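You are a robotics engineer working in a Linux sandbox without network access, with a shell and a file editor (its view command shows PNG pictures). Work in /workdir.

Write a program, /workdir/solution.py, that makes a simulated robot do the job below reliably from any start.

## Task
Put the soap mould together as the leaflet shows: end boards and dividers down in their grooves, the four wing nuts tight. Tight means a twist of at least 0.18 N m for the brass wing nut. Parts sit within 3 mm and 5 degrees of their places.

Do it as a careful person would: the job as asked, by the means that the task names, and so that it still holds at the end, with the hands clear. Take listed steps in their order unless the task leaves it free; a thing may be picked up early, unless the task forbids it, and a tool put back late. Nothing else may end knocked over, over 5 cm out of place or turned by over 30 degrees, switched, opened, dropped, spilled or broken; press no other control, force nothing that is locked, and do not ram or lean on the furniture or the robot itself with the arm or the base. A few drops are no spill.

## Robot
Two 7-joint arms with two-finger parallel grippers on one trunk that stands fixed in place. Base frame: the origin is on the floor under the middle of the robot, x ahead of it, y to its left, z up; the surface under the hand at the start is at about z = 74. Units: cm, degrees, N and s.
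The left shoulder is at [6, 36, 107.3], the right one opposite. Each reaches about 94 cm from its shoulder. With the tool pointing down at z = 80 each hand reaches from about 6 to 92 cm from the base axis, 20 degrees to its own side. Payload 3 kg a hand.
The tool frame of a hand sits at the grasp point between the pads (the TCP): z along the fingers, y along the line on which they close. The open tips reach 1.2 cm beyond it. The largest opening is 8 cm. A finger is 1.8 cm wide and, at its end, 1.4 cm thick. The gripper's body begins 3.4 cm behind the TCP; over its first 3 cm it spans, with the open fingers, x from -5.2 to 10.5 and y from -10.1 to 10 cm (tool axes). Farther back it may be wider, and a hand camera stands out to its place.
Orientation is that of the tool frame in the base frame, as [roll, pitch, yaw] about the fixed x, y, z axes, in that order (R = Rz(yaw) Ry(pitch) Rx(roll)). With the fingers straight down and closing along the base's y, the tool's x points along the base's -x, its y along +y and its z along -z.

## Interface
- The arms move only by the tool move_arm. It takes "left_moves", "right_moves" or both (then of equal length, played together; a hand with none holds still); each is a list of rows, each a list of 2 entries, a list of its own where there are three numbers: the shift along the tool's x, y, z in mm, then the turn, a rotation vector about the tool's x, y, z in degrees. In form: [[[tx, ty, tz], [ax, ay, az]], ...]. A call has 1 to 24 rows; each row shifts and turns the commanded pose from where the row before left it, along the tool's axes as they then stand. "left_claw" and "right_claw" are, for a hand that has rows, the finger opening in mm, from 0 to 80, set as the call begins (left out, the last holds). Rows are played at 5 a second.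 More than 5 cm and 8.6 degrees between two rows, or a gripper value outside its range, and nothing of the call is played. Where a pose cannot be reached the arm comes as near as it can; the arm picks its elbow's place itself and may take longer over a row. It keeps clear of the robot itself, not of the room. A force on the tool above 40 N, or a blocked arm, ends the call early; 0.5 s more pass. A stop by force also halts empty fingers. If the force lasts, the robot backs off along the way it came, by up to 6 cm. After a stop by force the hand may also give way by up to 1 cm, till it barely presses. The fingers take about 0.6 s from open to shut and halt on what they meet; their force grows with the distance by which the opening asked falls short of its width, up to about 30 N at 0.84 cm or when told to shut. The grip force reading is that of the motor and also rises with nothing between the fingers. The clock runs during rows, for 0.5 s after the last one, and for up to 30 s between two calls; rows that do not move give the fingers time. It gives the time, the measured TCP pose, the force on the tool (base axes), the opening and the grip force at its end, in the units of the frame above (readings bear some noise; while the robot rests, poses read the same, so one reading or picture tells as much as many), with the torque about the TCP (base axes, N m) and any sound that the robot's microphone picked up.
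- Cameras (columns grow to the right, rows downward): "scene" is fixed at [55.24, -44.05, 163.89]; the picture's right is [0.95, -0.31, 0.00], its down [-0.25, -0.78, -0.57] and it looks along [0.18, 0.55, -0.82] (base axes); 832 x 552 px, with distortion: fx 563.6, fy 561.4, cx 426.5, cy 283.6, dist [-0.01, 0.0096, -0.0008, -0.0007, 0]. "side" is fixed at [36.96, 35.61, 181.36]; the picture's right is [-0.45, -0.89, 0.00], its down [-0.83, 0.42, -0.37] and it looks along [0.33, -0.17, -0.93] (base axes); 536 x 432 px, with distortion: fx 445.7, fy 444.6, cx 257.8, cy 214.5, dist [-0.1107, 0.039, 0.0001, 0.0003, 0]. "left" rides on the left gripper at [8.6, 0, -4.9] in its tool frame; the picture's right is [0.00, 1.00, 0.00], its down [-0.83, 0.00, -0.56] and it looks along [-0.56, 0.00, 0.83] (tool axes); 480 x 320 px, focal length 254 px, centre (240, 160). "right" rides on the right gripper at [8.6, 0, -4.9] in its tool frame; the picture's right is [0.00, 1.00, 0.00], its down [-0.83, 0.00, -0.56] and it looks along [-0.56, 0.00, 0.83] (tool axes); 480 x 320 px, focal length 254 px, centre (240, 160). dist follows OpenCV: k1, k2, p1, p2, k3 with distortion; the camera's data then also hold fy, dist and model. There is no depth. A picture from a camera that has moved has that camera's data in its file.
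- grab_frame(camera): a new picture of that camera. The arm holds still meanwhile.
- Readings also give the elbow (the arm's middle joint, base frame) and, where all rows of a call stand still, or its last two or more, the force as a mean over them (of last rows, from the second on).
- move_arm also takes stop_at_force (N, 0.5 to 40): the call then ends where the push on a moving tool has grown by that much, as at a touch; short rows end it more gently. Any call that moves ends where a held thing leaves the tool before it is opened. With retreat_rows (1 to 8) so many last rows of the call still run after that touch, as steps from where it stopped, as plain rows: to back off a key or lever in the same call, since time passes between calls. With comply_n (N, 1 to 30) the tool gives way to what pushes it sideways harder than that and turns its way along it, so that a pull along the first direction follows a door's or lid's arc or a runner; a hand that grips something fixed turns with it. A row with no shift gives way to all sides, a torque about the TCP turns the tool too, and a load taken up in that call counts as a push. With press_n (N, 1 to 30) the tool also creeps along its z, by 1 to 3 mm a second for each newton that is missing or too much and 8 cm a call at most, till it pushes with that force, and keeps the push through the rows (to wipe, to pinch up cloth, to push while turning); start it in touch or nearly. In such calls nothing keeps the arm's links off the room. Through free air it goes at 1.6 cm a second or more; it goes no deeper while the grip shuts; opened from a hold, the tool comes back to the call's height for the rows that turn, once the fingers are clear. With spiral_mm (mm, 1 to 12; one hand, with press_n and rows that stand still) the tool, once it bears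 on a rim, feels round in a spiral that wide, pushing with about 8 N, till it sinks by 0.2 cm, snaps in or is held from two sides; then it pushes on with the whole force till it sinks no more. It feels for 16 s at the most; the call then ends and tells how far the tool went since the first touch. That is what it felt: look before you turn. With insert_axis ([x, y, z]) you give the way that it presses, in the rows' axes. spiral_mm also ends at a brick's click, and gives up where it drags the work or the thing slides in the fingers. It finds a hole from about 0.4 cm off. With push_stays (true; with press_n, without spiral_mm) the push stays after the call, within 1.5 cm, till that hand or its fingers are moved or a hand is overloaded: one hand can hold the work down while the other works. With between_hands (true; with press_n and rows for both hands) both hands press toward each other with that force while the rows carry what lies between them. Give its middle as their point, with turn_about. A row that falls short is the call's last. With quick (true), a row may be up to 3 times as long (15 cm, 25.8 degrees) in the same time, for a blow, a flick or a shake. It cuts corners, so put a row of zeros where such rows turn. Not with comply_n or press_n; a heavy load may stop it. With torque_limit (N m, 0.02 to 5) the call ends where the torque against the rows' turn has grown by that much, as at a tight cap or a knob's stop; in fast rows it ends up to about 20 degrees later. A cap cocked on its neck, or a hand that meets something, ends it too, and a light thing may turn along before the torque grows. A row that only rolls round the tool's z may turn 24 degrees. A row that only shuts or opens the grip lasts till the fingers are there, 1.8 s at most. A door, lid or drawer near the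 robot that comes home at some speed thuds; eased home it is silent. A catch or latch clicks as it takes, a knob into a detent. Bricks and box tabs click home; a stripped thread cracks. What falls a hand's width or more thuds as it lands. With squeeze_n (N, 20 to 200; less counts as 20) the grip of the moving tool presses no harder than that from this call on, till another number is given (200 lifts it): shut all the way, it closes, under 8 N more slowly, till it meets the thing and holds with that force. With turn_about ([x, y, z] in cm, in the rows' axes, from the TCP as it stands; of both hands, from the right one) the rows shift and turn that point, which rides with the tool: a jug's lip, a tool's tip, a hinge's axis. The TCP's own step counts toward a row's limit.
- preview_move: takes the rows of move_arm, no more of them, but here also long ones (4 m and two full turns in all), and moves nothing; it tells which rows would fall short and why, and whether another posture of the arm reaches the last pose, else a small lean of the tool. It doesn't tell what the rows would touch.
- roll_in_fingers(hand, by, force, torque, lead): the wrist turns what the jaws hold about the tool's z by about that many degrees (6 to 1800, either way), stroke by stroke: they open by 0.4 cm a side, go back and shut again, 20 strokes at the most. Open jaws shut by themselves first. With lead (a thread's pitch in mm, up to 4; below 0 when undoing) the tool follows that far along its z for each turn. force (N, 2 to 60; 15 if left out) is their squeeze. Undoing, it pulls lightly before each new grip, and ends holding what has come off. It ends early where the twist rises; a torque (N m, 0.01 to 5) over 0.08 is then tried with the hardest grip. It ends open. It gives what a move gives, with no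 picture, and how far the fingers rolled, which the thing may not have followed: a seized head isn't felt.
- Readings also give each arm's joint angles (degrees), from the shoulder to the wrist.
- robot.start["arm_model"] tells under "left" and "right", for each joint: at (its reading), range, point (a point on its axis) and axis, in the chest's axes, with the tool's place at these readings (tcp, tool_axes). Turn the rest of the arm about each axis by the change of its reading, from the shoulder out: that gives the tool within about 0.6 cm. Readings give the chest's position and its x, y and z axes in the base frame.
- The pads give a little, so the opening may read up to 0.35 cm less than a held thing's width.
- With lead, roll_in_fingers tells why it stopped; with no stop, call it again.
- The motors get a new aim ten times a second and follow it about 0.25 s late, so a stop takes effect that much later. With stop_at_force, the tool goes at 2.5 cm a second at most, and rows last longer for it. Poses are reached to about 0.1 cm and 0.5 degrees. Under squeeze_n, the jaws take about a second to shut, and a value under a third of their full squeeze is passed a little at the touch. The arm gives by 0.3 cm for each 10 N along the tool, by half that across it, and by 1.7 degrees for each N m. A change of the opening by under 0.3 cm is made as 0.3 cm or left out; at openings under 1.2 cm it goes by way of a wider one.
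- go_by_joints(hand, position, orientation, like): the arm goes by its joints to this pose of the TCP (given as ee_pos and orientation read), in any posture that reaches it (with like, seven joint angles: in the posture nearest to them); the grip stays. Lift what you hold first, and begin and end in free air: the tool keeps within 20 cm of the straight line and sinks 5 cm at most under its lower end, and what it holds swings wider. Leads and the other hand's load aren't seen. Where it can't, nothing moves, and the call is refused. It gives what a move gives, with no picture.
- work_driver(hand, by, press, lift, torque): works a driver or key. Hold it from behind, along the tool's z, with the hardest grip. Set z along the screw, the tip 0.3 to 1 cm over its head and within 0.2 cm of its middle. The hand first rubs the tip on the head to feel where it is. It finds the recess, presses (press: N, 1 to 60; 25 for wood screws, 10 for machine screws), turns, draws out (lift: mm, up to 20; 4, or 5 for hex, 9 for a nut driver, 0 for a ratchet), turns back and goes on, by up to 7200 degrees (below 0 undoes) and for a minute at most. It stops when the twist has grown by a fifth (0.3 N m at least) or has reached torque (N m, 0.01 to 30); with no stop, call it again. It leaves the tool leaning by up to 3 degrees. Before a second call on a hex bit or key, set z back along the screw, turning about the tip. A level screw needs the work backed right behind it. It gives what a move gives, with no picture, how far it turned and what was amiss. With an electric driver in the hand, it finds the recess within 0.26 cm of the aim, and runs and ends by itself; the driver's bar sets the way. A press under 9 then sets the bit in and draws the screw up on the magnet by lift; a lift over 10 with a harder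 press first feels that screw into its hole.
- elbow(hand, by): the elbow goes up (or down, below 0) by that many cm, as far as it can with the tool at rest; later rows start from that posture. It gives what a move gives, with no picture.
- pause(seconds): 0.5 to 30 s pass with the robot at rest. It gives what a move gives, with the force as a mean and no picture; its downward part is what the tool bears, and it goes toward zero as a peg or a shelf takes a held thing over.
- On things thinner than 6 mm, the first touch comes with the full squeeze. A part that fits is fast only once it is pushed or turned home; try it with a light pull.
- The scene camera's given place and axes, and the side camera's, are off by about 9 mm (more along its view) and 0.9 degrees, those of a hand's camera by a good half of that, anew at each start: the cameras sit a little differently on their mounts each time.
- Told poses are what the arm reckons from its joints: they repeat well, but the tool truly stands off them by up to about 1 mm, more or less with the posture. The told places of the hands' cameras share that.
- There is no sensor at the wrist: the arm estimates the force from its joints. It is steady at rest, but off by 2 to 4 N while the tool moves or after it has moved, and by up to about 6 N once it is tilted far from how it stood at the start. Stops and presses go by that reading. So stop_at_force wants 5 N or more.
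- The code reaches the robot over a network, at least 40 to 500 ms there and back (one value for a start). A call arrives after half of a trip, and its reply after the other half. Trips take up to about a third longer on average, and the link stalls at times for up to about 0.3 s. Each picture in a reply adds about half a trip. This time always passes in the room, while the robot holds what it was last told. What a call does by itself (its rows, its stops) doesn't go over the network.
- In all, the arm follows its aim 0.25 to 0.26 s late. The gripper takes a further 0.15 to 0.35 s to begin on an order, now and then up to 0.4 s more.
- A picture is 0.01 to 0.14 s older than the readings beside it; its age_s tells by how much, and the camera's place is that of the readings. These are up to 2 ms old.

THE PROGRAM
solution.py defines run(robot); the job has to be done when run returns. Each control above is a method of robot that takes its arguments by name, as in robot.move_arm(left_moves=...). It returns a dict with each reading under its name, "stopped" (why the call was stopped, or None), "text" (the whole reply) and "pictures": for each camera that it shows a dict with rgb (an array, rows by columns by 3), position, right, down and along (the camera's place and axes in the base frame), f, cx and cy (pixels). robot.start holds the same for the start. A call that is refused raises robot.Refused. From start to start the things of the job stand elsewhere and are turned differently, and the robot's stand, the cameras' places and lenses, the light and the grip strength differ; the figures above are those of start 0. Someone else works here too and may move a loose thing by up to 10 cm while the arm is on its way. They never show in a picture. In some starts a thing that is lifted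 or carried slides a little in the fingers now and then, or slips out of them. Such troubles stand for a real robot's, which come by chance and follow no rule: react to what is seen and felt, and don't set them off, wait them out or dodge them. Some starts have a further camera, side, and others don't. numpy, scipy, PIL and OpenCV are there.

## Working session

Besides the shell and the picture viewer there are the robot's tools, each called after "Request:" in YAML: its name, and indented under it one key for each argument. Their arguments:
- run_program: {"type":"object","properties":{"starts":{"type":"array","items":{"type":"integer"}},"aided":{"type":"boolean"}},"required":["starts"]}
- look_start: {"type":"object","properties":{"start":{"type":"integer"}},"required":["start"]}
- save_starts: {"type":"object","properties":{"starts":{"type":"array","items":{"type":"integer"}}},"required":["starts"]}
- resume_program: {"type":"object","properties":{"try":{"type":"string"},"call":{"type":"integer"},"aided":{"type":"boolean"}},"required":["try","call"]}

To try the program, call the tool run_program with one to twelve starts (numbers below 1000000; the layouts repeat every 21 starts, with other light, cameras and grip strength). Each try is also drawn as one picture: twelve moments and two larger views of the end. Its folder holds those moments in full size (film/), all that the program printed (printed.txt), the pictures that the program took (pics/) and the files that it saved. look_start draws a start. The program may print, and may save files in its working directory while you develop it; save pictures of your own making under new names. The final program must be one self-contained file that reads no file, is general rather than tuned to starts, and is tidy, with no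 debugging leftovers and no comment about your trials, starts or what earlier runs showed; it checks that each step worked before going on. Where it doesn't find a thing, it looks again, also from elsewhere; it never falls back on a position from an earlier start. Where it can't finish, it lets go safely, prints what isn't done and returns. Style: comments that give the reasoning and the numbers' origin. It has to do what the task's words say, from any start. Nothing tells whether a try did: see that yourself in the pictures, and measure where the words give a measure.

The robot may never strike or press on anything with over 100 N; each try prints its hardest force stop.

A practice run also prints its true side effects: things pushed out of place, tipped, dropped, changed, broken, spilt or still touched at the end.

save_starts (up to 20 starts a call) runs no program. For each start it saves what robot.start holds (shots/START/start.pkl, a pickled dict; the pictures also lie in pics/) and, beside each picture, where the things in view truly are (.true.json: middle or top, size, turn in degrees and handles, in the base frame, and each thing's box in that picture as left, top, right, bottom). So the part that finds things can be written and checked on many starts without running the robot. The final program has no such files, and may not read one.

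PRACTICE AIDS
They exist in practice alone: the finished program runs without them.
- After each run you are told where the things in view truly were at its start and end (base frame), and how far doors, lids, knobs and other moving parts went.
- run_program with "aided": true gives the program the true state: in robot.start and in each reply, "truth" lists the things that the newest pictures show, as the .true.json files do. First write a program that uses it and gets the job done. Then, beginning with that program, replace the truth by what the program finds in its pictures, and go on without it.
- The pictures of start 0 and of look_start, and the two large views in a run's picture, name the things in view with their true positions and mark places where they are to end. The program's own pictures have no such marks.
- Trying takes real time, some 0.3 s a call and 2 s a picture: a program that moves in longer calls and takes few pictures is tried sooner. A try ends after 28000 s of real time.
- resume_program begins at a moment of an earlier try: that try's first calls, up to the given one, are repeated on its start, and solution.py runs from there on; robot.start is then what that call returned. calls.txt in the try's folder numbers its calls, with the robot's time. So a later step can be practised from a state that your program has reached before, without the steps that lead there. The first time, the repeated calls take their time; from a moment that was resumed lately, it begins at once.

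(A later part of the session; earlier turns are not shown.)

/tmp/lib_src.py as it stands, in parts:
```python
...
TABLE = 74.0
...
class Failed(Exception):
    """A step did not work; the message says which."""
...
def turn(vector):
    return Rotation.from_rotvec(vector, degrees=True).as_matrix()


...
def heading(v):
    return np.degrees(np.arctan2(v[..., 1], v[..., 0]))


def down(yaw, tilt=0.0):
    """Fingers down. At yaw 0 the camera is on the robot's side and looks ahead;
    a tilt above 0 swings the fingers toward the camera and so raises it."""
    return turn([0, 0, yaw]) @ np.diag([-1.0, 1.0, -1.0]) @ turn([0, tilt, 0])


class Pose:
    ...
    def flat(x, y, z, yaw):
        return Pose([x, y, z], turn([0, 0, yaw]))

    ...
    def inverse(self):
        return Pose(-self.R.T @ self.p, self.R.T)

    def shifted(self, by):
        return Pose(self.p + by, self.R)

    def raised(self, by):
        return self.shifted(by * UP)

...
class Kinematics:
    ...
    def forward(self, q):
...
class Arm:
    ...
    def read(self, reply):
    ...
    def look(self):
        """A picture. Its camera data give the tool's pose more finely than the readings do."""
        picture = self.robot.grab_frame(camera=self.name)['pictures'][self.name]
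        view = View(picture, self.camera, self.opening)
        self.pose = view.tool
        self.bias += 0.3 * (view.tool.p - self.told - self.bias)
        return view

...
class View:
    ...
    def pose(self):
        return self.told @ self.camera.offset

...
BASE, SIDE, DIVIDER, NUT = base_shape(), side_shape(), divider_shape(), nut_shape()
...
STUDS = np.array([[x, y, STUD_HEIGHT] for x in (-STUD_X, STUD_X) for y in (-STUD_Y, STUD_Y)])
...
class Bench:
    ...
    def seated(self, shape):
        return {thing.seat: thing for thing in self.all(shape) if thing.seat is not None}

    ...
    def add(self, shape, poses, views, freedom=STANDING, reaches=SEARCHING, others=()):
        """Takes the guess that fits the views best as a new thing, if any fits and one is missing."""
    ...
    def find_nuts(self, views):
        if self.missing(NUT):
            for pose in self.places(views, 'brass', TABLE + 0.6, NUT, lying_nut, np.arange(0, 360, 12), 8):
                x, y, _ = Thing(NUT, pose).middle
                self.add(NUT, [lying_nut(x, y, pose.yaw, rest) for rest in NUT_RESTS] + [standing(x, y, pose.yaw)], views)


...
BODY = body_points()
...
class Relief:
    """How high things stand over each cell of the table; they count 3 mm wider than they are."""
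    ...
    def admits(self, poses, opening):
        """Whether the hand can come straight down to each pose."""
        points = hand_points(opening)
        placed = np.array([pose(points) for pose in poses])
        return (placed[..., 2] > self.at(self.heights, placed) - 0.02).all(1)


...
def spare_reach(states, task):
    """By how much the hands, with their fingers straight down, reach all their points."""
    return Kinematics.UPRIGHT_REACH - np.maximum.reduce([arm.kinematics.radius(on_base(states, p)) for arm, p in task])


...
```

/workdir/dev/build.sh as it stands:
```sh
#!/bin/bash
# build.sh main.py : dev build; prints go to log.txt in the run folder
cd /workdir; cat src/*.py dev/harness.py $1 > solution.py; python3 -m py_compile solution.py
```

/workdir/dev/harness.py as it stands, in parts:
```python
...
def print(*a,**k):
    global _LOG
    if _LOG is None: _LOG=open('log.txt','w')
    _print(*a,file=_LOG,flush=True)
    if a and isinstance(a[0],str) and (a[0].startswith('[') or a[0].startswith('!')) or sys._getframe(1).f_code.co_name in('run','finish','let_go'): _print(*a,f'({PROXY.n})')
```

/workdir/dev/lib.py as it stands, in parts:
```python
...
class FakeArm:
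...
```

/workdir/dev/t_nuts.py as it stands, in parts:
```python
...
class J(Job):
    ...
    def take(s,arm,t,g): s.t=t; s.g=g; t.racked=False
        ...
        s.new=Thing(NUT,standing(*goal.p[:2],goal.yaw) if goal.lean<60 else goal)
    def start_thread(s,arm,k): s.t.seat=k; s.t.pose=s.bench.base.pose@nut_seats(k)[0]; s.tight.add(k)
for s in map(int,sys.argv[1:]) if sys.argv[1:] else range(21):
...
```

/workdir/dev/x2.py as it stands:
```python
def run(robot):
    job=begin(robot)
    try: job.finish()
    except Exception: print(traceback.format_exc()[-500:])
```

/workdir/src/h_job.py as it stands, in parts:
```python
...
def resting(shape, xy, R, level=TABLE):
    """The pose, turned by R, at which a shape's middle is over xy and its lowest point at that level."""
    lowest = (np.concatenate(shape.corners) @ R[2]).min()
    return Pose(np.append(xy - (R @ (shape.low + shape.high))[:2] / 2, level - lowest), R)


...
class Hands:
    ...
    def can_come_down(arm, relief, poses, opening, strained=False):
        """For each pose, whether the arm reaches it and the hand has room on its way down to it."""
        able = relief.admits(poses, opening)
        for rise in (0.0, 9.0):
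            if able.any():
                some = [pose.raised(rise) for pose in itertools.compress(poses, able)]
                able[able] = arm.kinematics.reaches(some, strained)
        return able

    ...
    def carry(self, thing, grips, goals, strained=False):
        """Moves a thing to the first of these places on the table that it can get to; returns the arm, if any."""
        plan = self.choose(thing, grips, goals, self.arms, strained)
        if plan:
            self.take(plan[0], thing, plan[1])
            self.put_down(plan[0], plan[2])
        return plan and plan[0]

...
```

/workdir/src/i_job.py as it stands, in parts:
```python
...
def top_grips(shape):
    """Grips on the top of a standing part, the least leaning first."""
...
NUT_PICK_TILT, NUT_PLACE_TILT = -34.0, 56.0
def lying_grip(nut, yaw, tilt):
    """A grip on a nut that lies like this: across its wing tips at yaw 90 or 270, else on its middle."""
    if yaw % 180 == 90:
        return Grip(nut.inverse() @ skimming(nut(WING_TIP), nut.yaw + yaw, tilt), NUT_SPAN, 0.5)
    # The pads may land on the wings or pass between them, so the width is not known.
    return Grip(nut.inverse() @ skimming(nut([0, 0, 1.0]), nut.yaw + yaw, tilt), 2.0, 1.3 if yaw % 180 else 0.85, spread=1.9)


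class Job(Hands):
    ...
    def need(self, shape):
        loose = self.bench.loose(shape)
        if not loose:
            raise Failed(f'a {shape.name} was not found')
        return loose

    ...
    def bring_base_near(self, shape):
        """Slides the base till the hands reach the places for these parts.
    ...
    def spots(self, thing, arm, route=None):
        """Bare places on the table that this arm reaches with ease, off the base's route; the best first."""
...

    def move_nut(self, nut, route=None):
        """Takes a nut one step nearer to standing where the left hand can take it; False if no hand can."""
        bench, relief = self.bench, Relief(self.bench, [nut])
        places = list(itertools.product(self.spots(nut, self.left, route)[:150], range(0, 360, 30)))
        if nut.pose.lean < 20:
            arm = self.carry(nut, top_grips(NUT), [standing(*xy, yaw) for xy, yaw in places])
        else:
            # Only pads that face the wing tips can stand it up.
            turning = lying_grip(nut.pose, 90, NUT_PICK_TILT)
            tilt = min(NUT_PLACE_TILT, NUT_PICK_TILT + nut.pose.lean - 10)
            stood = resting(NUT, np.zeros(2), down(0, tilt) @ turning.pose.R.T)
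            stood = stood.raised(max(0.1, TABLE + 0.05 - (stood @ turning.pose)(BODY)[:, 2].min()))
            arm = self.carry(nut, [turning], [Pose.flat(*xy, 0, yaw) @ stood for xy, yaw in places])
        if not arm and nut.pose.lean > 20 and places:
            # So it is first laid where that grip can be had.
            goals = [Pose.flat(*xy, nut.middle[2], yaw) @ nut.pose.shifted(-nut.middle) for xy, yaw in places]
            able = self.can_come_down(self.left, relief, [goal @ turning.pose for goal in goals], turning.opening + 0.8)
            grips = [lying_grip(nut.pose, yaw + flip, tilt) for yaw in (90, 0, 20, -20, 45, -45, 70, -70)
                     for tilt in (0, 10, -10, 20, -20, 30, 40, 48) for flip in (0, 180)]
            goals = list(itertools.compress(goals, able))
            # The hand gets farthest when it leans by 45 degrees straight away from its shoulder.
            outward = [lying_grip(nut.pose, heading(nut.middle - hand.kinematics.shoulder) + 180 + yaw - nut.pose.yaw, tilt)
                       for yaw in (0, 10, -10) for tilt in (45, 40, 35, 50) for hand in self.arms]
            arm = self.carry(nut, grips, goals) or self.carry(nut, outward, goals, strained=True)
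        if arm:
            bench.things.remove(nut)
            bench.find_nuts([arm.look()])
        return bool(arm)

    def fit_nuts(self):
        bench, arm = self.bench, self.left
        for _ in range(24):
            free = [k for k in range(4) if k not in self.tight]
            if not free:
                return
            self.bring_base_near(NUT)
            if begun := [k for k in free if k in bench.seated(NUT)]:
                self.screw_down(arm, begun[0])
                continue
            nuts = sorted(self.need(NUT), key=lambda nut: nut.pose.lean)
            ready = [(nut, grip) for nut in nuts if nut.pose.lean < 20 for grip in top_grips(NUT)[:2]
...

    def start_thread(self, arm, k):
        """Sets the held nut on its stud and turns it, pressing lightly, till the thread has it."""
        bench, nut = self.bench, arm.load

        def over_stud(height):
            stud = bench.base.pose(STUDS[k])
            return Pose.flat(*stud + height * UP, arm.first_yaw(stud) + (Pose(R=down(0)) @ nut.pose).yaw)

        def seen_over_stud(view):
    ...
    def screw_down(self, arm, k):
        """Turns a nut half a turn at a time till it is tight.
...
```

View /tmp/s.png

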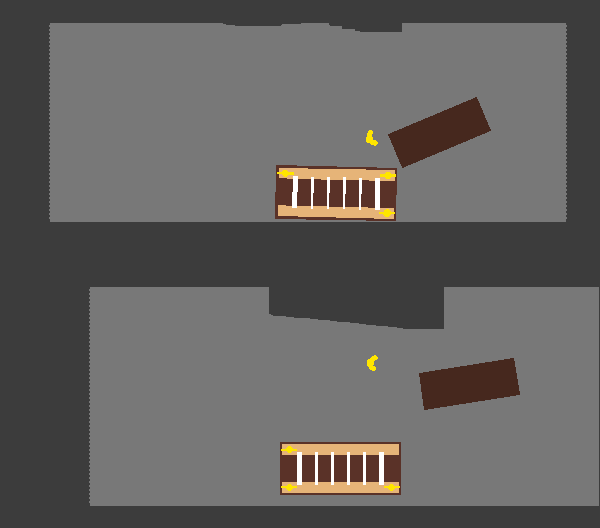

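```bash
cd /workdir && python3 - <<'E'
s=open('src/i_job.py').read()
a=s.index('    def move_nut(self'); b=s.index('    def start_thread(')
s=s[:a]+'''    def move_nut(self, nut, route=None):
        """Takes a nut one step nearer to standing where a hand can take it from above; False if no hand can."""
        for hand in self.arms:
            places = [Pose.flat(*xy, 0, yaw) for xy in self.spots(nut, hand, route)[:150] for yaw in range(0, 360, 30)]
            if nut.pose.lean < 20:
                arm = self.carry(nut, top_grips(NUT), [place.raised(TABLE) for place in places])
            else:
                arm = places and (self.stand_nut(nut, places) or self.lay_nut(nut, places, hand))
            if arm:
                self.bench.things.remove(nut)
                self.bench.find_nuts([arm.look()])
                return True
        return False

    def stand_nut(self, nut, places):
        """Only pads that face the wing tips can stand it up."""
        turning = lying_grip(nut.pose, 90, NUT_PICK_TILT)
        tilt = min(NUT_PLACE_TILT, NUT_PICK_TILT + nut.pose.lean - 10)
        stood = resting(NUT, np.zeros(2), down(0, tilt) @ turning.pose.R.T)
        stood = stood.raised(max(0.1, TABLE + 0.05 - (stood @ turning.pose)(BODY)[:, 2].min()))
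        return self.carry(nut, [turning], [place @ stood for place in places])

    def lay_nut(self, nut, places, hand):
        """Lays a nut where that hand can stand it up, even if it lands a little turned."""
        relief, turning = Relief(self.bench, [nut]), lying_grip(nut.pose, 90, NUT_PICK_TILT)
        goals = [place @ nut.pose.shifted(nut.middle * [-1, -1, 0]) for place in places]
        for swing in (-15, 15):
            grip = (nut.pose.inverse() @ Pose(nut.middle, turn([0, 0, swing])) @ nut.pose.shifted(-nut.middle)) @ turning.pose
            able = self.can_come_down(hand, relief, [goal @ grip for goal in goals], turning.opening + 0.8)
            goals = list(itertools.compress(goals, able))
        grips = [lying_grip(nut.pose, yaw + flip, tilt) for yaw in (90, 0, 20, -20, 45, -45, 70, -70)
                 for tilt in (0, 10, -10, 20, -20, 30, 40, 48) for flip in (0, 180)]
        # The hand gets farthest when it leans by 45 degrees straight away from its shoulder.
        outward = [lying_grip(nut.pose, heading(nut.middle - arm.kinematics.shoulder) + 180 + yaw - nut.pose.yaw, tilt)
                   for yaw in (0, 10, -10) for tilt in (45, 40, 35, 50) for arm in self.arms]
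        return self.carry(nut, grips, goals) or self.carry(nut, outward, goals, strained=True)

    def fit_nuts(self):
        bench = self.bench
        for _ in range(24):
            if len(self.tight) == 4:
                return
            self.bring_base_near(NUT)
            if begun := set(bench.seated(NUT)) - self.tight:
                self.screw_down(self.left, min(begun))
                continue
            # The left hand reaches all studs, so those nearest the right one are kept for last.
            free = sorted({0, 1, 2, 3} - self.tight, key=lambda k: -spare_reach(bench.state, [(self.right, STUDS[k])]))
            # The nut that was moved last is seen through first.
            nuts = sorted(self.need(NUT)[::-1], key=lambda nut: nut.pose.lean > 20)
            ready = [(arm, k, nut, grip) for arm, k in ((self.left, free[-1]), (self.right, free[0]))
                     for nut in nuts for grip in top_grips(NUT)[:2]
                     if nut.pose.lean < 20 and spare_reach(bench.state, [(arm, STUDS[k])]) > 0
                     and self.can_come_down(arm, Relief(bench, [nut]), [nut.pose @ grip.pose], grip.opening)[0]]
            if ready:
                arm, k, nut, grip = ready[0]
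                self.take(arm, nut, grip)
                self.start_thread(arm, k)
            elif not any(self.move_nut(nut) for nut in nuts):
                raise Failed('no hand can take a wing nut')
        raise Failed('the wing nuts are not all on')

'''+s[b:]
open('src/i_job.py','w').write(s)
s=open('src/h_job.py').read()
s=s.replace('''        able = relief.admits(poses, opening)
''','''        able = relief.admits(poses, opening) if poses else np.zeros(0, bool)
''')
open('src/h_job.py','w').write(s)
s=open('dev/t_nuts.py').read()
s=s.replace("s.tight.add(k)","s.tight.add(k); s.log.append(arm.name[0].upper())")
open('dev/t_nuts.py','w').write(s)
E
cd dev && (python3 t_nuts.py 0 1 2 3 4 5 6 7 8 9 10 > /tmp/o1.txt 2>&1 & python3 t_nuts.py 11 12 13 14 15 16 17 18 19 20 > /tmp/o2.txt 2>&1; wait; cat /tmp/o1.txt /tmp/o2.txt | sed 's/,s[0-9.]*//g; s/\[[^]]*\]//g')
```

```text
0 5 slide l:t45,w2.0 l:t34,w3.8^ L l:t0,w3.8 l:t34,w3.8^ L l:t0,w3.8 l:t34,w3.8^ L l:t34,w3.8^ L
1 2 l:t20,w2.0 l:t34,w3.8^ L l:t0,w2.0 l:t34,w3.8^ L l:t34,w3.8^ L l:t34,w3.8^ L
2 4 slide l:t34,w3.8^ L l:t10,w3.8 l:t34,w3.8^ L l:t0,w3.8 l:t34,w3.8^ L l:t0,w3.8 l:t34,w3.8^ L
3 8 slide l:t0,w2.0 slide l:t34,w3.8^ L l:t45,w2.0 l:t34,w3.8^ L l:t30,w2.0 l:t34,w3.8^ L l:t0,w2.0 l:t34,w3.8^ L
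4 5 slide l:t10,w3.8 l:t34,w3.8^ L l:t0,w3.8 l:t34,w3.8^ L l:t0,w3.8 l:t34,w3.8^ L l:t0,w3.8 l:t34,w3.8^ L
5 6 l:t34,w3.8^ l:t0,w3.8 slide L l:t34,w3.8^ L l:t30,w3.8 l:t34,w3.8^ L l:t20,w3.8 l:t34,w3.8^ L
6 9 slide slide l:t10,w3.8 l:t34,w3.8^ L r:t0,w2.0 l:t40,w2.0 l:t34,w3.8^ L l:t10,w3.8 l:t34,w3.8^ L l:t0,w3.8 l:t34,w3.8^ L
7 5 l:t10,w3.8 slide l:t34,w3.8^ L l:t45,w2.0 l:t34,w3.8^ L l:t10,w3.8 l:t34,w3.8^ L l:t34,w3.8^ L
8 6 l:t0,w2.0 slide slide l:t0,w3.8 l:t0,w2.0 l:t10,w3.8 slide l:t34,w3.8^ L l:t34,w3.8^ L l:t34,w3.8^ L l:t0,w3.8 l:t34,w3.8^ L
9 5 l:t10,w3.8 slide l:t0,w2.0 l:t0,w3.8 l:t34,w3.8^ slide L l:t34,w3.8^ L l:t34,w3.8^ L l:t34,w3.8^ L
10 5 slide l:t40,w2.0 l:t34,w3.8^ L l:t0,w3.8 l:t34,w3.8^ L l:t0,w3.8 l:t34,w3.8^ L l:t0,w3.8 l:t34,w3.8^ L
11 9 l:t0,w2.0 slide l:t34,w3.8^ L l:t20,w2.0 l:t34,w3.8^ L r:t45,w2.0 r:t34,w3.8^ L l:t0,w3.8 l:t34,w3.8^ L
12 6 l:t0,w2.0 slide l:t34,w3.8^ L l:t0,w3.8 l:t34,w3.8^ L l:t10,w3.8 l:t34,w3.8^ L l:t0,w3.8 l:t34,w3.8^ L
13 7 l:t0,w3.8 l:t34,w3.8^ slide L l:t34,w3.8^ L l:t45,w2.0 l:t34,w3.8^ L l:t0,w3.8 l:t34,w3.8^ L
14 4 slide l:t20,w2.0 l:t34,w3.8^ L l:t10,w3.8 l:t34,w3.8^ L l:t34,w3.8^ L l:t34,w3.8^ L
15 3 slide l:t34,w3.8^ L l:t0,w2.0 l:t34,w3.8^ L l:t0,w3.8 l:t34,w3.8^ L l:t34,w3.8^ L
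16 5 l:t0,w3.8 slide l:t34,w3.8^ L l:t10,w3.8 l:t34,w3.8^ L l:t0,w3.8 l:t34,w3.8^ L l:t0,w3.8 l:t34,w3.8^ L
17 8 l:t0,w3.8 r:t34,w3.8^ l:t0,w3.8^ slide L l:t34,w3.8^ L r:t45,w2.0 l:t34,w3.8^ L l:t34,w3.8^ L
18 6 l:t30,w2.0 slide slide l:t34,w3.8^ L l:t0,w2.0 l:t34,w3.8^ L l:t34,w3.8^ L l:t0,w3.8 l:t34,w3.8^ L
19 4 l:t40,w2.0 l:t34,w3.8^ L l:t40,w2.0 l:t34,w3.8^ L l:t34,w3.8^ L l:t0,w3.8 l:t34,w3.8^ L
20 6 slide l:t20,w2.0 l:t34,w3.8^ L l:t45,w2.0 l:t34,w3.8^ L l:t10,w2.0 l:t34,w3.8^ L l:t0,w3.8 l:t34,w3.8^ L
```

```bash
cd /workdir && dev/build.sh dev/x2.py
```

```text
(no output)
```

Request:
run_program:
  starts: [21,34,32,27,38,24]

```text
start 21: the program ran to its end; ended at 1191 s after 639 calls; force stops 0; side effects: none; picture: runs/033_start21/film.png
truly, at the start (base frame, cm): mould base middle [69.6, 13.1, 77.8], turned -40.0 degrees; mould side middle [75.0, 48.7, 76.6], turned 3.0 degrees; mould side middle [71.6, 65.2, 76.6], turned -174.0 degrees; end board middle [68.3, -9.6, 77.4], turned -63.0 degrees; mould divider middle [70.0, -13.2, 78.3], turned -63.0 degrees; mould divider middle [71.8, -16.8, 78.3], turned -63.0 degrees; mould divider middle [73.6, -20.3, 78.3], turned -63.0 degrees; mould divider middle [75.4, -23.9, 78.3], turned -63.0 degrees; end board middle [77.2, -27.5, 77.4], turned -63.0 degrees; brass wing nut middle [83.1, 39.7, 74.6], turned -178.0 degrees; brass wing nut middle [67.0, 55.1, 74.6], turned 113.0 degrees; brass wing nut middle [76.8, 34.1, 74.6], turned -100.0 degrees; brass wing nut middle [91.5, 13.3, 74.6], turned 28.0 degrees; slotted block middle [72.7, -18.5, 75.2], turned -63.0 degrees
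truly, at the end (base frame, cm): mould base middle [59.1, 8.7, 77.8], turned -85.0 degrees; mould side middle [63.8, 9.1, 78.4], turned 95.0 degrees; mould side middle [54.4, 8.3, 78.4], turned -86.0 degrees; end board middle [58.3, 19.0, 78.4], turned -85.0 degrees; mould divider middle [58.7, 14.7, 79.3], turned -85.0 degrees; mould divider middle [59.0, 10.7, 79.3], turned -85.0 degrees; mould divider middle [59.4, 6.7, 79.3], turned -85.0 degrees; mould divider middle [59.6, 2.7, 79.3], turned -85.0 degrees; end board middle [60.0, -1.6, 78.4], turned -85.0 degrees; brass wing nut middle [83.1, 39.7, 74.6], turned -178.0 degrees; brass wing nut middle [62.8, 21.9, 82.0], turned -107.0 degrees; brass wing nut middle [76.8, 34.1, 74.6], turned -100.0 degrees; brass wing nut middle [91.5, 13.3, 74.6], turned 28.0 degrees
Looking again: the right arm did not get to [59.6  6.7 89.5]: stopped in row 4 (right hand): the held thing left the tool; the commanded pose is now the measured one. (162)
Looking again: the right arm did not get to [59.5 10.7 89.6]: stopped in row 4 (right hand): the held thing left the tool; the commanded pose is now the measured one. (230)
Looking again: the left hand met something at [92.4 14.1 78.3]. (407)
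Looking again: the left hand met something at [92.2 13.9 78.2]. (453)
Looking again: the left hand met something at [92.3 14.1 78.2]. (498)
Looking again: the left hand met something at [92.3 14.3 77.8]. (543)
Looking again: the left hand met something at [92.4 14.6 77.7]. (588)
Looking again: the left hand met something at [92.2 14.5 77.4]. (634)
Not done: 3 wing nut(s) not tight. (639)

start 34: the program ran to its end; ended at 1472 s after 847 calls; force stops 0; side effects: none; picture: runs/033_start34/film.png
truly, at the start (base frame, cm): mould base middle [73.0, -4.9, 77.8], turned 174.0 degrees; mould side middle [74.0, 34.5, 76.6], turned 0.0 degrees; mould side middle [70.0, 43.5, 76.6], turned 180.0 degrees; end board middle [81.6, -19.7, 77.4], turned -96.0 degrees; mould divider middle [81.2, -23.7, 78.3], turned -96.0 degrees; mould divider middle [80.7, -27.7, 78.3], turned -96.0 degrees; mould divider middle [80.3, -31.6, 78.3], turned -96.0 degrees; mould divider middle [79.8, -35.6, 78.3], turned -96.0 degrees; end board middle [79.4, -39.6, 77.4], turned -96.0 degrees; brass wing nut middle [64.2, 20.9, 74.6], turned 153.0 degrees; brass wing nut middle [79.4, 28.8, 74.6], turned 155.0 degrees; brass wing nut middle [89.4, 7.3, 74.6], turned -116.0 degrees; brass wing nut middle [69.6, 10.0, 74.6], turned 134.0 degrees; slotted block middle [80.5, -29.6, 75.2], turned -96.0 degrees
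truly, at the end (base frame, cm): mould base middle [62.6, 5.8, 77.8], turned 96.0 degrees; mould side middle [67.2, 6.2, 78.4], turned 96.0 degrees; mould side middle [57.9, 5.3, 78.4], turned -84.0 degrees; end board middle [61.6, 16.0, 78.4], turned -84.0 degrees; mould divider middle [61.9, 11.7, 79.3], turned -84.0 degrees; mould divider middle [62.4, 7.7, 79.3], turned -84.0 degrees; mould divider middle [62.7, 3.7, 79.3], turned -84.0 degrees; mould divider middle [63.2, -0.2, 79.3], turned -84.0 degrees; end board middle [63.6, -4.5, 78.4], turned -84.0 degrees; brass wing nut middle [66.0, 19.0, 82.0], turned 74.0 degrees; brass wing nut middle [68.5, -6.5, 82.0], turned -116.0 degrees; brass wing nut middle [89.4, 7.3, 74.6], turned -116.0 degrees; brass wing nut middle [56.6, 18.0, 82.0], turned -92.0 degrees; slotted block middle [80.5, -29.6, 75.2], turned -96.0 degrees
Looking again: the left arm did not get to [66.2 19.  86. ]: stopped in row 6 (left hand): the held thing left the tool; the commanded pose is now the measured one. (263)
Looking again: the wing nut is not where it was. (306)
Looking again: the left hand met something at [89.9  7.4 80.6]. (615)
Looking again: the left hand met something at [89.9  7.4 80.6]. (661)
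Looking again: the left hand met something at [89.8  7.4 80.6]. (706)
Looking again: the left hand met something at [90.   7.5 80.5]. (751)
Looking again: the left hand met something at [90.1  7.5 80.5]. (796)
Looking again: the left hand met something at [89.8  7.5 80.5]. (842)
Not done: 1 wing nut(s) not tight. (847)

start 32: the program ran to its end; ended at 1115 s after 613 calls; force stops 0; side effects: none; picture: runs/033_start32/film.png
truly, at the start (base frame, cm): mould base middle [75.0, 1.0, 77.8], turned -90.0 degrees; mould side middle [75.6, 30.9, 76.6], turned 3.0 degrees; mould side middle [72.4, 44.6, 76.6], turned 179.0 degrees; end board middle [80.5, -19.3, 77.4], turned -81.0 degrees; mould divider middle [81.1, -23.3, 78.3], turned -81.0 degrees; mould divider middle [81.8, -27.2, 78.3], turned -81.0 degrees; mould divider middle [82.4, -31.2, 78.3], turned -81.0 degrees; mould divider middle [83.0, -35.1, 78.3], turned -81.0 degrees; end board middle [83.6, -39.1, 77.4], turned -81.0 degrees; brass wing nut middle [75.5, 22.0, 74.6], turned -40.0 degrees; brass wing nut middle [89.0, 22.6, 74.6], turned 174.0 degrees; brass wing nut middle [87.4, -5.0, 74.6], turned -9.0 degrees; brass wing nut middle [58.8, 5.3, 74.6], turned -176.0 degrees; slotted block middle [82.1, -29.2, 75.2], turned -81.0 degrees
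truly, at the end (base frame, cm): mould base middle [61.2, 2.9, 77.8], turned -90.0 degrees; mould side middle [65.9, 2.9, 78.4], turned 90.0 degrees; mould side middle [56.5, 3.0, 78.4], turned -90.0 degrees; end board middle [61.1, 13.2, 78.4], turned -90.0 degrees; mould divider middle [61.2, 8.9, 79.3], turned -90.0 degrees; mould divider middle [61.1, 4.9, 79.3], turned -90.0 degrees; mould divider middle [61.2, 1.0, 79.3], turned -90.0 degrees; mould divider middle [61.2, -3.0, 79.3], turned -90.0 degrees; end board middle [61.2, -7.4, 78.4], turned -90.0 degrees; brass wing nut middle [75.5, 22.0, 74.6], turned -40.0 degrees; brass wing nut middle [89.0, 28.4, 74.6], turned 168.0 degrees; brass wing nut middle [87.4, -5.0, 74.6], turned -9.0 degrees; brass wing nut middle [65.9, 15.8, 82.0], turned -111.0 degrees; slotted block middle [82.1, -29.2, 75.2], turned -81.0 degrees
Looking again: the left hand met something at [59.9 29.9 75.9]. (328)
Looking again: the left hand met something at [60.  29.9 75.9]. (383)
Looking again: the left hand met something at [60.  30.  75.9]. (438)
Looking again: the left hand met something at [60.  29.9 75.9]. (494)
Looking again: the left hand met something at [60. 30. 76.]. (549)
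Looking again: the left hand met something at [60.  29.9 75.9]. (604)
Not done: 3 wing nut(s) not tight. (613)

start 27: the program ran to its end; ended at 1497 s after 789 calls; force stops 0; side effects: none; picture: runs/033_start27/film.png
truly, at the start (base frame, cm): mould base middle [85.4, 9.0, 77.8], turned -4.0 degrees; mould side middle [82.1, 37.8, 76.6], turned -169.0 degrees; mould side middle [73.5, 52.5, 76.6], turned 180.0 degrees; end board middle [75.1, -12.6, 77.4], turned -67.0 degrees; mould divider middle [76.7, -16.3, 78.3], turned -67.0 degrees; mould divider middle [78.2, -20.0, 78.3], turned -67.0 degrees; mould divider middle [79.8, -23.6, 78.3], turned -67.0 degrees; mould divider middle [81.4, -27.3, 78.3], turned -67.0 degrees; end board middle [83.0, -31.0, 77.4], turned -67.0 degrees; brass wing nut middle [77.5, -4.7, 74.6], turned 23.0 degrees; brass wing nut middle [72.9, 26.1, 74.6], turned 92.0 degrees; brass wing nut middle [82.0, 62.1, 74.6], turned 65.0 degrees; brass wing nut middle [68.6, 46.3, 74.6], turned -47.0 degrees; slotted block middle [79.0, -21.8, 75.2], turned -67.0 degrees
truly, at the end (base frame, cm): mould base middle [66.6, 9.9, 77.8], turned -78.0 degrees; mould side middle [62.0, 9.0, 78.4], turned -78.0 degrees; mould side middle [71.2, 11.0, 78.4], turned 102.0 degrees; end board middle [64.3, 20.1, 78.4], turned -78.0 degrees; mould divider middle [65.3, 15.8, 79.3], turned -78.0 degrees; mould divider middle [66.2, 11.9, 79.3], turned -78.0 degrees; mould divider middle [67.0, 8.0, 79.3], turned -78.0 degrees; mould divider middle [67.7, 4.1, 79.3], turned -78.0 degrees; end board middle [68.6, -0.1, 78.4], turned -78.0 degrees; brass wing nut middle [59.3, 21.5, 82.0], turned -97.0 degrees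; brass wing nut middle [68.5, 23.4, 82.0], turned -89.0 degrees; brass wing nut middle [73.8, -1.6, 82.0], turned -126.0 degrees; brass wing nut middle [64.6, -3.6, 82.0], turned 70.0 degrees
Looking again: a wing nut was not found. (642)
The mould is together. (789)

start 38: the program ran to its end; ended at 1111 s after 573 calls; force stops 0; side effects: none; picture: runs/033_start38/film.png
truly, at the start (base frame, cm): mould base middle [75.0, -4.5, 77.8], turned -90.0 degrees; mould side middle [82.6, 24.4, 76.6], turned 175.0 degrees; mould side middle [72.6, 35.3, 76.6], turned -20.0 degrees; end board middle [72.4, -29.1, 77.4], turned -117.0 degrees; mould divider middle [70.5, -32.6, 78.3], turned -117.0 degrees; mould divider middle [68.7, -36.2, 78.3], turned -117.0 degrees; mould divider middle [66.9, -39.7, 78.3], turned -117.0 degrees; mould divider middle [65.1, -43.3, 78.3], turned -117.0 degrees; end board middle [63.2, -46.9, 77.4], turned -117.0 degrees; brass wing nut middle [62.7, 17.9, 74.6], turned -69.0 degrees; brass wing nut middle [87.2, -5.8, 74.6], turned 89.0 degrees; brass wing nut middle [85.5, 3.8, 74.6], turned -84.0 degrees; brass wing nut middle [59.3, -1.1, 74.6], turned -69.0 degrees; slotted block middle [67.8, -38.0, 75.2], turned -117.0 degrees
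truly, at the end (base frame, cm): mould base middle [61.4, 3.0, 77.8], turned -89.0 degrees; mould side middle [66.1, 3.1, 78.4], turned 91.0 degrees; mould side middle [56.7, 3.0, 78.4], turned -89.0 degrees; end board middle [61.3, 13.3, 78.4], turned -89.0 degrees; mould divider middle [61.3, 9.0, 79.3], turned -90.0 degrees; mould divider middle [61.3, 5.1, 79.3], turned -90.0 degrees; mould divider middle [61.4, 1.0, 79.3], turned -89.0 degrees; mould divider middle [61.5, -3.0, 79.3], turned -90.0 degrees; end board middle [61.6, -7.3, 78.4], turned -89.0 degrees; brass wing nut middle [65.9, 15.9, 82.0], turned 81.0 degrees; brass wing nut middle [87.2, -5.8, 74.6], turned 89.0 degrees; brass wing nut middle [85.5, 3.8, 74.6], turned -84.0 degrees; brass wing nut middle [66.8, 30.8, 75.0], turned -36.0 degrees; slotted block middle [67.8, -38.0, 75.2], turned -117.0 degrees
Looking again: the right hand met something at [87.6 -6.6 81.3]. (341)
Looking again: the right hand met something at [87.5 -5.7 80.8]. (386)
Looking again: the right hand met something at [87.2 -5.4 81.4]. (431)
Looking again: the right hand met something at [87.5 -5.5 79.5]. (476)
Looking again: the right hand met something at [87.6 -6.5 81.6]. (523)
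Looking again: the right hand met something at [87.2 -5.5 81.8]. (568)
Not done: 3 wing nut(s) not tight. (573)

start 24: the program ran to its end; ended at 2333 s after 1228 calls; force stops 1, the hardest at 40 N; side effects: none; picture: runs/033_start24/film.png
truly, at the start (base frame, cm): mould base middle [77.4, -6.5, 77.8], turned 27.0 degrees; mould side middle [72.4, 26.5, 76.6], turned 3.0 degrees; mould side middle [74.1, 33.9, 76.6], turned -8.0 degrees; end board middle [79.4, -25.3, 77.4], turned -121.0 degrees; mould divider middle [77.4, -28.7, 78.3], turned -121.0 degrees; mould divider middle [75.3, -32.2, 78.3], turned -121.0 degrees; mould divider middle [73.3, -35.6, 78.3], turned -121.0 degrees; mould divider middle [71.2, -39.0, 78.3], turned -121.0 degrees; end board middle [69.2, -42.5, 77.4], turned -121.0 degrees; brass wing nut middle [91.8, 27.0, 74.6], turned 160.0 degrees; brass wing nut middle [89.3, 14.7, 74.6], turned 136.0 degrees; brass wing nut middle [78.4, 11.8, 74.6], turned -46.0 degrees; brass wing nut middle [68.9, 10.3, 74.6], turned -98.0 degrees; slotted block middle [74.3, -33.9, 75.2], turned -121.0 degrees
truly, at the end (base frame, cm): mould base middle [65.3, 4.4, 77.8], turned -91.0 degrees; mould side middle [60.6, 4.5, 78.4], turned -91.0 degrees; mould side middle [70.1, 4.2, 78.4], turned 89.0 degrees; end board middle [65.2, -5.9, 78.4], turned 88.0 degrees; mould divider middle [65.3, -1.7, 79.3], turned 88.0 degrees; mould divider middle [65.3, 2.4, 79.3], turned 88.0 degrees; mould divider middle [65.5, 6.4, 79.3], turned 88.0 degrees; mould divider middle [65.6, 10.4, 79.3], turned 89.0 degrees; end board middle [65.7, 14.7, 78.4], turned 88.0 degrees; brass wing nut middle [69.7, -8.5,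 82.0], turned 50.0 degrees; brass wing nut middle [61.0, 17.3, 82.0], turned 72.0 degrees; brass wing nut middle [70.4, 17.1, 82.0], turned -109.0 degrees; brass wing nut middle [60.3, -8.3, 82.0], turned -129.0 degrees; slotted block middle [74.3, -33.9, 75.2], turned -121.0 degrees
Looking again: the left arm did not get to [64.3 40.3 77.3]: stopped in row 4 (left hand): the held thing left the tool; the commanded pose is now the measured one. (288)
Looking again: the left arm did not get to [64.1 38.1 77.6]: stopped in row 5 (left hand): the held thing left the tool; the commanded pose is now the measured one. (446)
Looking again: a side was not found. (497)
Looking again: the left hand met something at [78.1 29.1 76.7]. (571)
Letting go here: the left arm did not get to [63.  32.4 78.2]: stopped in row 4 (left hand): the held thing left the tool; the commanded pose is now the measured one. (573)
Looking again: the left hand met something at [63.9 32.  76. ]. (623)
Looking again: a side was not found. (985)
Looking again: a side was not found. (1024)
Looking again: a side was not found. (1142)
The mould is together. (1228)
```

```bash
cd /workdir && cat dev/lg; dev/lg 033_start21 400 408 230 | tail -22; echo; dev/lg 033_start34 608 616 230 | tail -14; echo;  dev/lg 033_start32 322 331 230 | tail -16
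```

```text
#!/bin/bash
# lg run from to : log lines between call numbers
awk -v a=$2 -v b=$3 '{ if ($1 ~ /^[0-9]+$/) n=$1; else if ($1=="==") n=$3; if (n>=a && n<=b) print }' /workdir/runs/$1/log.txt | grep -v "travel<survey\|^  add \|^  brass" | sed 's/ q\[[^]]*\]//; s/  */ /g; s/\[ /[/g; s/ \]/]/g; s/stopped in row/row/; s/travel</t</; s/move</m</' | cut -c1-${4:-170}
400 t708.2 l grip<screw_down n4 p[63.79 21.76 82.55] e[0. 0. 0.01] F[0.1 -0.4 1.4] Tz-0.01 o5.02
 twist 0.9400000000000001 False
401 t709.8 l m<screw_down n4 p[63.75 21.8 89.55] e[-0.04 0.04 0.01] F[0.6 0.3 1.7] Tz-0.03 o5.02
 fit wing nut share 0.96 [63.86 21.77 80.92] r[-0.07 0.1 71.46] d[0.14 -0. -0.08] [-0.1 0.06 17.46]
== move_nut 402 t=709.8 ['wing nut']
== take 402 t=709.8 ['left', 'wing nut']
404 t720.4 l t<close_on n36 p[91.47 13.55 81.59] e[-0.07 0.02 -0.02] F[1.9 0.8 0.6] Tz-0.03 o4.62
 fit wing nut share 0.99 [91.19 14.34 75.08] r[21.53 -84.16 -129.59] d[-0.01 0.04 0.02] [-0. -0. 0.59]
406 t721.9 l m<close_on n1 p[91.5 13.56 79.56] e[-0.04 -0.01 -0.05] F[1.6 1.7 -0.4] Tz-0.06 o4.62
407 t724.1 l m<lower n9 p[92.35 14.1 78.25] e[0.81 0.53 2.64] F[2.8 1.2 -0.2] Tz-0.21 o4.62 STOP row 8 (left hand): the arm was blocked (forearm on somethin
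Looking again: the left hand met something at [92.4 14.1 78.3].
== let_go 407 t=724.1 []

608 t1050.9 l m<screw_down n4 p[68.55 -6.44 89.65] e[0.01 0.04 0.] F[0. -0.1 -0.8] Tz-0.09 o5.0
 fit wing nut share 0.88 [68.59 -6.45 81.01] r[-0.09 -0.05 -116.11] d[0.02 0.03 0.01] [-0.07 0.05 13.69]
== move_nut 609 t=1050.9 ['wing nut']
== take 609 t=1050.9 ['left', 'wing nut']
610 t1056.9 l park<use n20 p[61.87 56.03 100.03] e[-0.13 0.03 0.03] F[-1.2 -1.5 0.7] Tz0.02 o5.0
612 t1064.4 l t<close_on n32 p[89.44 7.36 81.52] e[-0.04 0.04 -0.08] F[-0.2 0. -1.3] Tz0.29 o4.6
 fit wing nut share 1.00 [90.23 6.83 75.12] r[58.74 36.57 56.32] d[-0.08 -0.07 -0.01] [-0. -0. 0.84]
614 t1065.5 l m<close_on n1 p[89.45 7.37 80.17] e[0.06 0.13 0.58] F[-1.2 -0.8 -2.3] Tz0.15 o4.6 STOP row 1 (left hand): the arm was blocked (forearm on somethin
615 t1066.7 l m<lower n11 p[89.88 7.41 80.59] e[0.49 0.17 5.] F[-0.1 -0.3 -3.7] Tz0.13 o4.6 STOP row 4 (left hand): the arm was blocked (forearm on somethin
Looking again: the left hand met something at [89.9 7.4 80.6].
== let_go 615 t=1066.7 []

322 t522.0 l m<lower n10 p[89.12 22.52 75.6] e[0.03 -0.06 0.04] F[-0.1 -0.9 0.7] Tz-0.03 o3.7
323 t524.2 l grip<close_on n6 p[89.23 22.51 75.95] e[0.14 -0.07 0.39] F[-0.9 -4. 4.4] Tz0.13 o0.97
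 fit wing nut held share 0.28 [-0.84 0.84 0.82] r[22.56 91.73 -141.27] d[-0.31 -0.02 0.08] [0.06 2. -0.01]
326 t534.7 l t<put_down n46 p[59.96 29.74 77.51] e[-0.01 -0.17 -0.06] F[0.1 -1.5 -0.6] Tz0.08 o0.97
 fit wing nut held share 0.48 [-1.04 0.85 0.92] r[21.02 92.24 -142.06] d[-0.2 0.01 0.1] [0. 1.33 -0.03]
 slid wing nut 0.48 [0.22 0.01 0.14] [-0.22 0.01 0.08] [0. 1.33 -0.03]
 fit wing nut held share 0.36 [-0.53 0.88 0.75] r[24.87 90.84 -140.13] d[0. 0.02 0.] [-0.03 0. 0.]
328 t536.5 l m<lower n5 p[59.95 29.91 75.9] e[-0.02 -0. 0.33] F[-0.6 -1.5 -1.8] Tz0.05 o0.97 STOP row 5 (left hand): the force on the tool changed by as much
Looking again: the left hand met something at [59.9 29.9 75.9].
== let_go 328 t=536.5 []
331 t546.6 l t<let_go n44 p[89.2 22.54 78.37] e[-0.03 0.01 -0.07] F[-0.9 -2.2 -2.1] Tz0.1 o0.97
```

```bash
cd /workdir && grep -h "^40[467] \|^61[245] " runs/033_start21/log.txt runs/033_start34/log.txt | grep "close_on\|lower" | sed 's/ F\[.*q\[/ q[/' | cut -c1-220; grep -h "^33[89] \|^34[01] " runs/033_start38/log.txt | sed 's/ F\[.*q\[/ q[/' | cut -c1-220; grep -m1 -A3 "^407" runs/033_start21/calls.txt | cut -c1-300; ls runs/033_start21/film; dev/py <<'E'
a=FakeArm('left').kinematics
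for q in ([15,87,0,42,0,7,-180],[15,80,0,51,0,9,-180],[6,77,0,58,0,-1,-180]):
    t,R,pts,ax=a.forward(np.array([q],float)); print(t, pts[0])
E
```

```text
404 t720.4 l travel<close_on n36 p[91.47 13.55 81.59] e[-0.07  0.02 -0.02] q[5,76,14,52,-37,9,-158]
406 t721.9 l move<close_on n1 p[91.5  13.56 79.56] e[-0.04 -0.01 -0.05] q[6,80,14,48,-37,9,-158]
407 t724.1 l move<lower n9 p[92.35 14.1  78.25] e[0.81 0.53 2.64] q[6,86,16,39,-35,10,-161] STOP stopped in row 8 (left hand): the arm was blocked (forearm on somethin
612 t1064.4 l travel<close_on n32 p[89.44  7.36 81.52] e[-0.04  0.04 -0.08] q[-1,82,36,49,-70,17,-145]
614 t1065.5 l move<close_on n1 p[89.45  7.37 80.17] e[0.06 0.13 0.58] q[0,84,35,46,-70,17,-145] STOP stopped in row 1 (left hand): the arm was blocked (forearm on somethin
615 t1066.7 l move<lower n11 p[89.88  7.41 80.59] e[0.49 0.17 5.  ] q[1,84,35,45,-69,16,-145] STOP stopped in row 4 (left hand): the arm was blocked (forearm on somethin
338 t632.2 r travel<close_on n32 p[87.04 -5.76 81.66] e[ 0.01 -0.03  0.06] q[7,72,17,60,-53,7,-144]
340 t633.8 r move<close_on n1 p[87.23 -5.84 79.9 ] e[ 0.09 -0.08  0.27] q[7,75,17,57,-53,7,-145] STOP stopped in row 1 (right hand): the arm was blocked; the commanded pose
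341 t636.0 r move<lower n10 p[87.63 -6.58 81.28] e[ 0.49 -0.82  5.65] q[6,73,16,58,-53,6,-144] STOP stopped in row 3 (right hand): the arm was blocked (forearm on somethi
407 724.1 s move_arm
408 724.3 s grab_frame
409 727.1 s move_arm
410 727.4 s grab_frame
00_0s.png
01_40s.png
02_90s.png
03_130s.png
04_188s.png
05_267s.png
06_388s.png
07_540s.png
08_747s.png
09_874s.png
10_1021s.png
11_1191s.png
[[90.741 13.289 74.17 ]] [[  5.997  36.009 107.29 ]
 [  5.997  36.009 107.29 ]
 [ 36.473  27.837 108.942]
 [ 36.897  27.722 100.704]
 [ 70.733  18.656  82.945]
 [ 70.733  18.656  82.945]
 [ 84.029  15.087  81.362]]
[[90.026 13.481 75.482]] [[  5.997  36.009 107.29 ]
 [  5.997  36.009 107.29 ]
 [ 36.051  27.95  112.775]
 [ 37.442  27.576 104.651]
 [ 70.659  18.676  85.681]
 [ 70.659  18.676  85.681]
 [ 83.816  15.144  83.142]]
[[92.16  26.941 76.989]] [[  5.997  36.009 107.29 ]
 [  5.997  36.009 107.29 ]
 [ 36.614  32.786 114.396]
 [ 38.467  32.589 106.359]
 [ 71.268  29.142  85.036]
 [ 71.268  29.142  85.036]
 [ 85.005  27.692  83.934]]
```

```bash
cd /workdir && grep -o "the arm was blocked[^.]*\." -h runs/033_start21/printed.txt runs/033_start21/log.txt | sort | uniq -c | head; python3 - <<'E'
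from PIL import Image
im=Image.open('/workdir/runs/033_start21/film/07_540s.png'); print(im.size)
E
ls runs/033_start34/film runs/033_start38/film | tr '\n' ' '; grep "STOP.*blocked" runs/033_start34/log.txt runs/033_start38/log.txt runs/033_start21/log.txt| awk '{print $1,$2}' | tr '\n' ' '
```

```text
(640, 400)
runs/033_start34/film: 00_0s.png 01_54s.png 02_96s.png 03_153s.png 04_241s.png 05_336s.png 06_526s.png 07_684s.png 08_847s.png 09_1047s.png 10_1226s.png 11_1472s.png  runs/033_start38/film: 00_0s.png 01_37s.png 02_85s.png 03_115s.png 04_175s.png 05_247s.png 06_344s.png 07_480s.png 08_671s.png 09_811s.png 10_951s.png 11_1111s.png runs/033_start34/log.txt:614 t1065.5 runs/033_start34/log.txt:615 t1066.7 runs/033_start34/log.txt:660 t1145.5 runs/033_start34/log.txt:661 t1146.7 runs/033_start34/log.txt:705 t1223.0 runs/033_start34/log.txt:706 t1224.2 runs/033_start34/log.txt:751 t1301.2 runs/033_start34/log.txt:795 t1380.3 runs/033_start34/log.txt:796 t1381.5 runs/033_start34/log.txt:841 t1460.1 runs/033_start34/log.txt:842 t1461.3 runs/033_start38/log.txt:340 t633.8 runs/033_start38/log.txt:341 t636.0 runs/033_start38/log.txt:385 t727.7 runs/033_start38/log.txt:386 t729.0 runs/033_start38/log.txt:431 t822.3 runs/033_start38/log.txt:476 t913.5 runs/033_start38/log.txt:522 t1008.5 runs/033_start38/log.txt:523 t1010.7 runs/033_start38/log.txt:568 t1100.8 runs/033_start21/log.txt:407 t724.1 runs/033_start21/log.txt:453 t816.7 runs/033_start21/log.txt:498 t908.4 runs/033_start21/log.txt:543 t998.5 runs/033_start21/log.txt:588 t1087.8 runs/033_start21/log.txt:634 t1180.4 
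```

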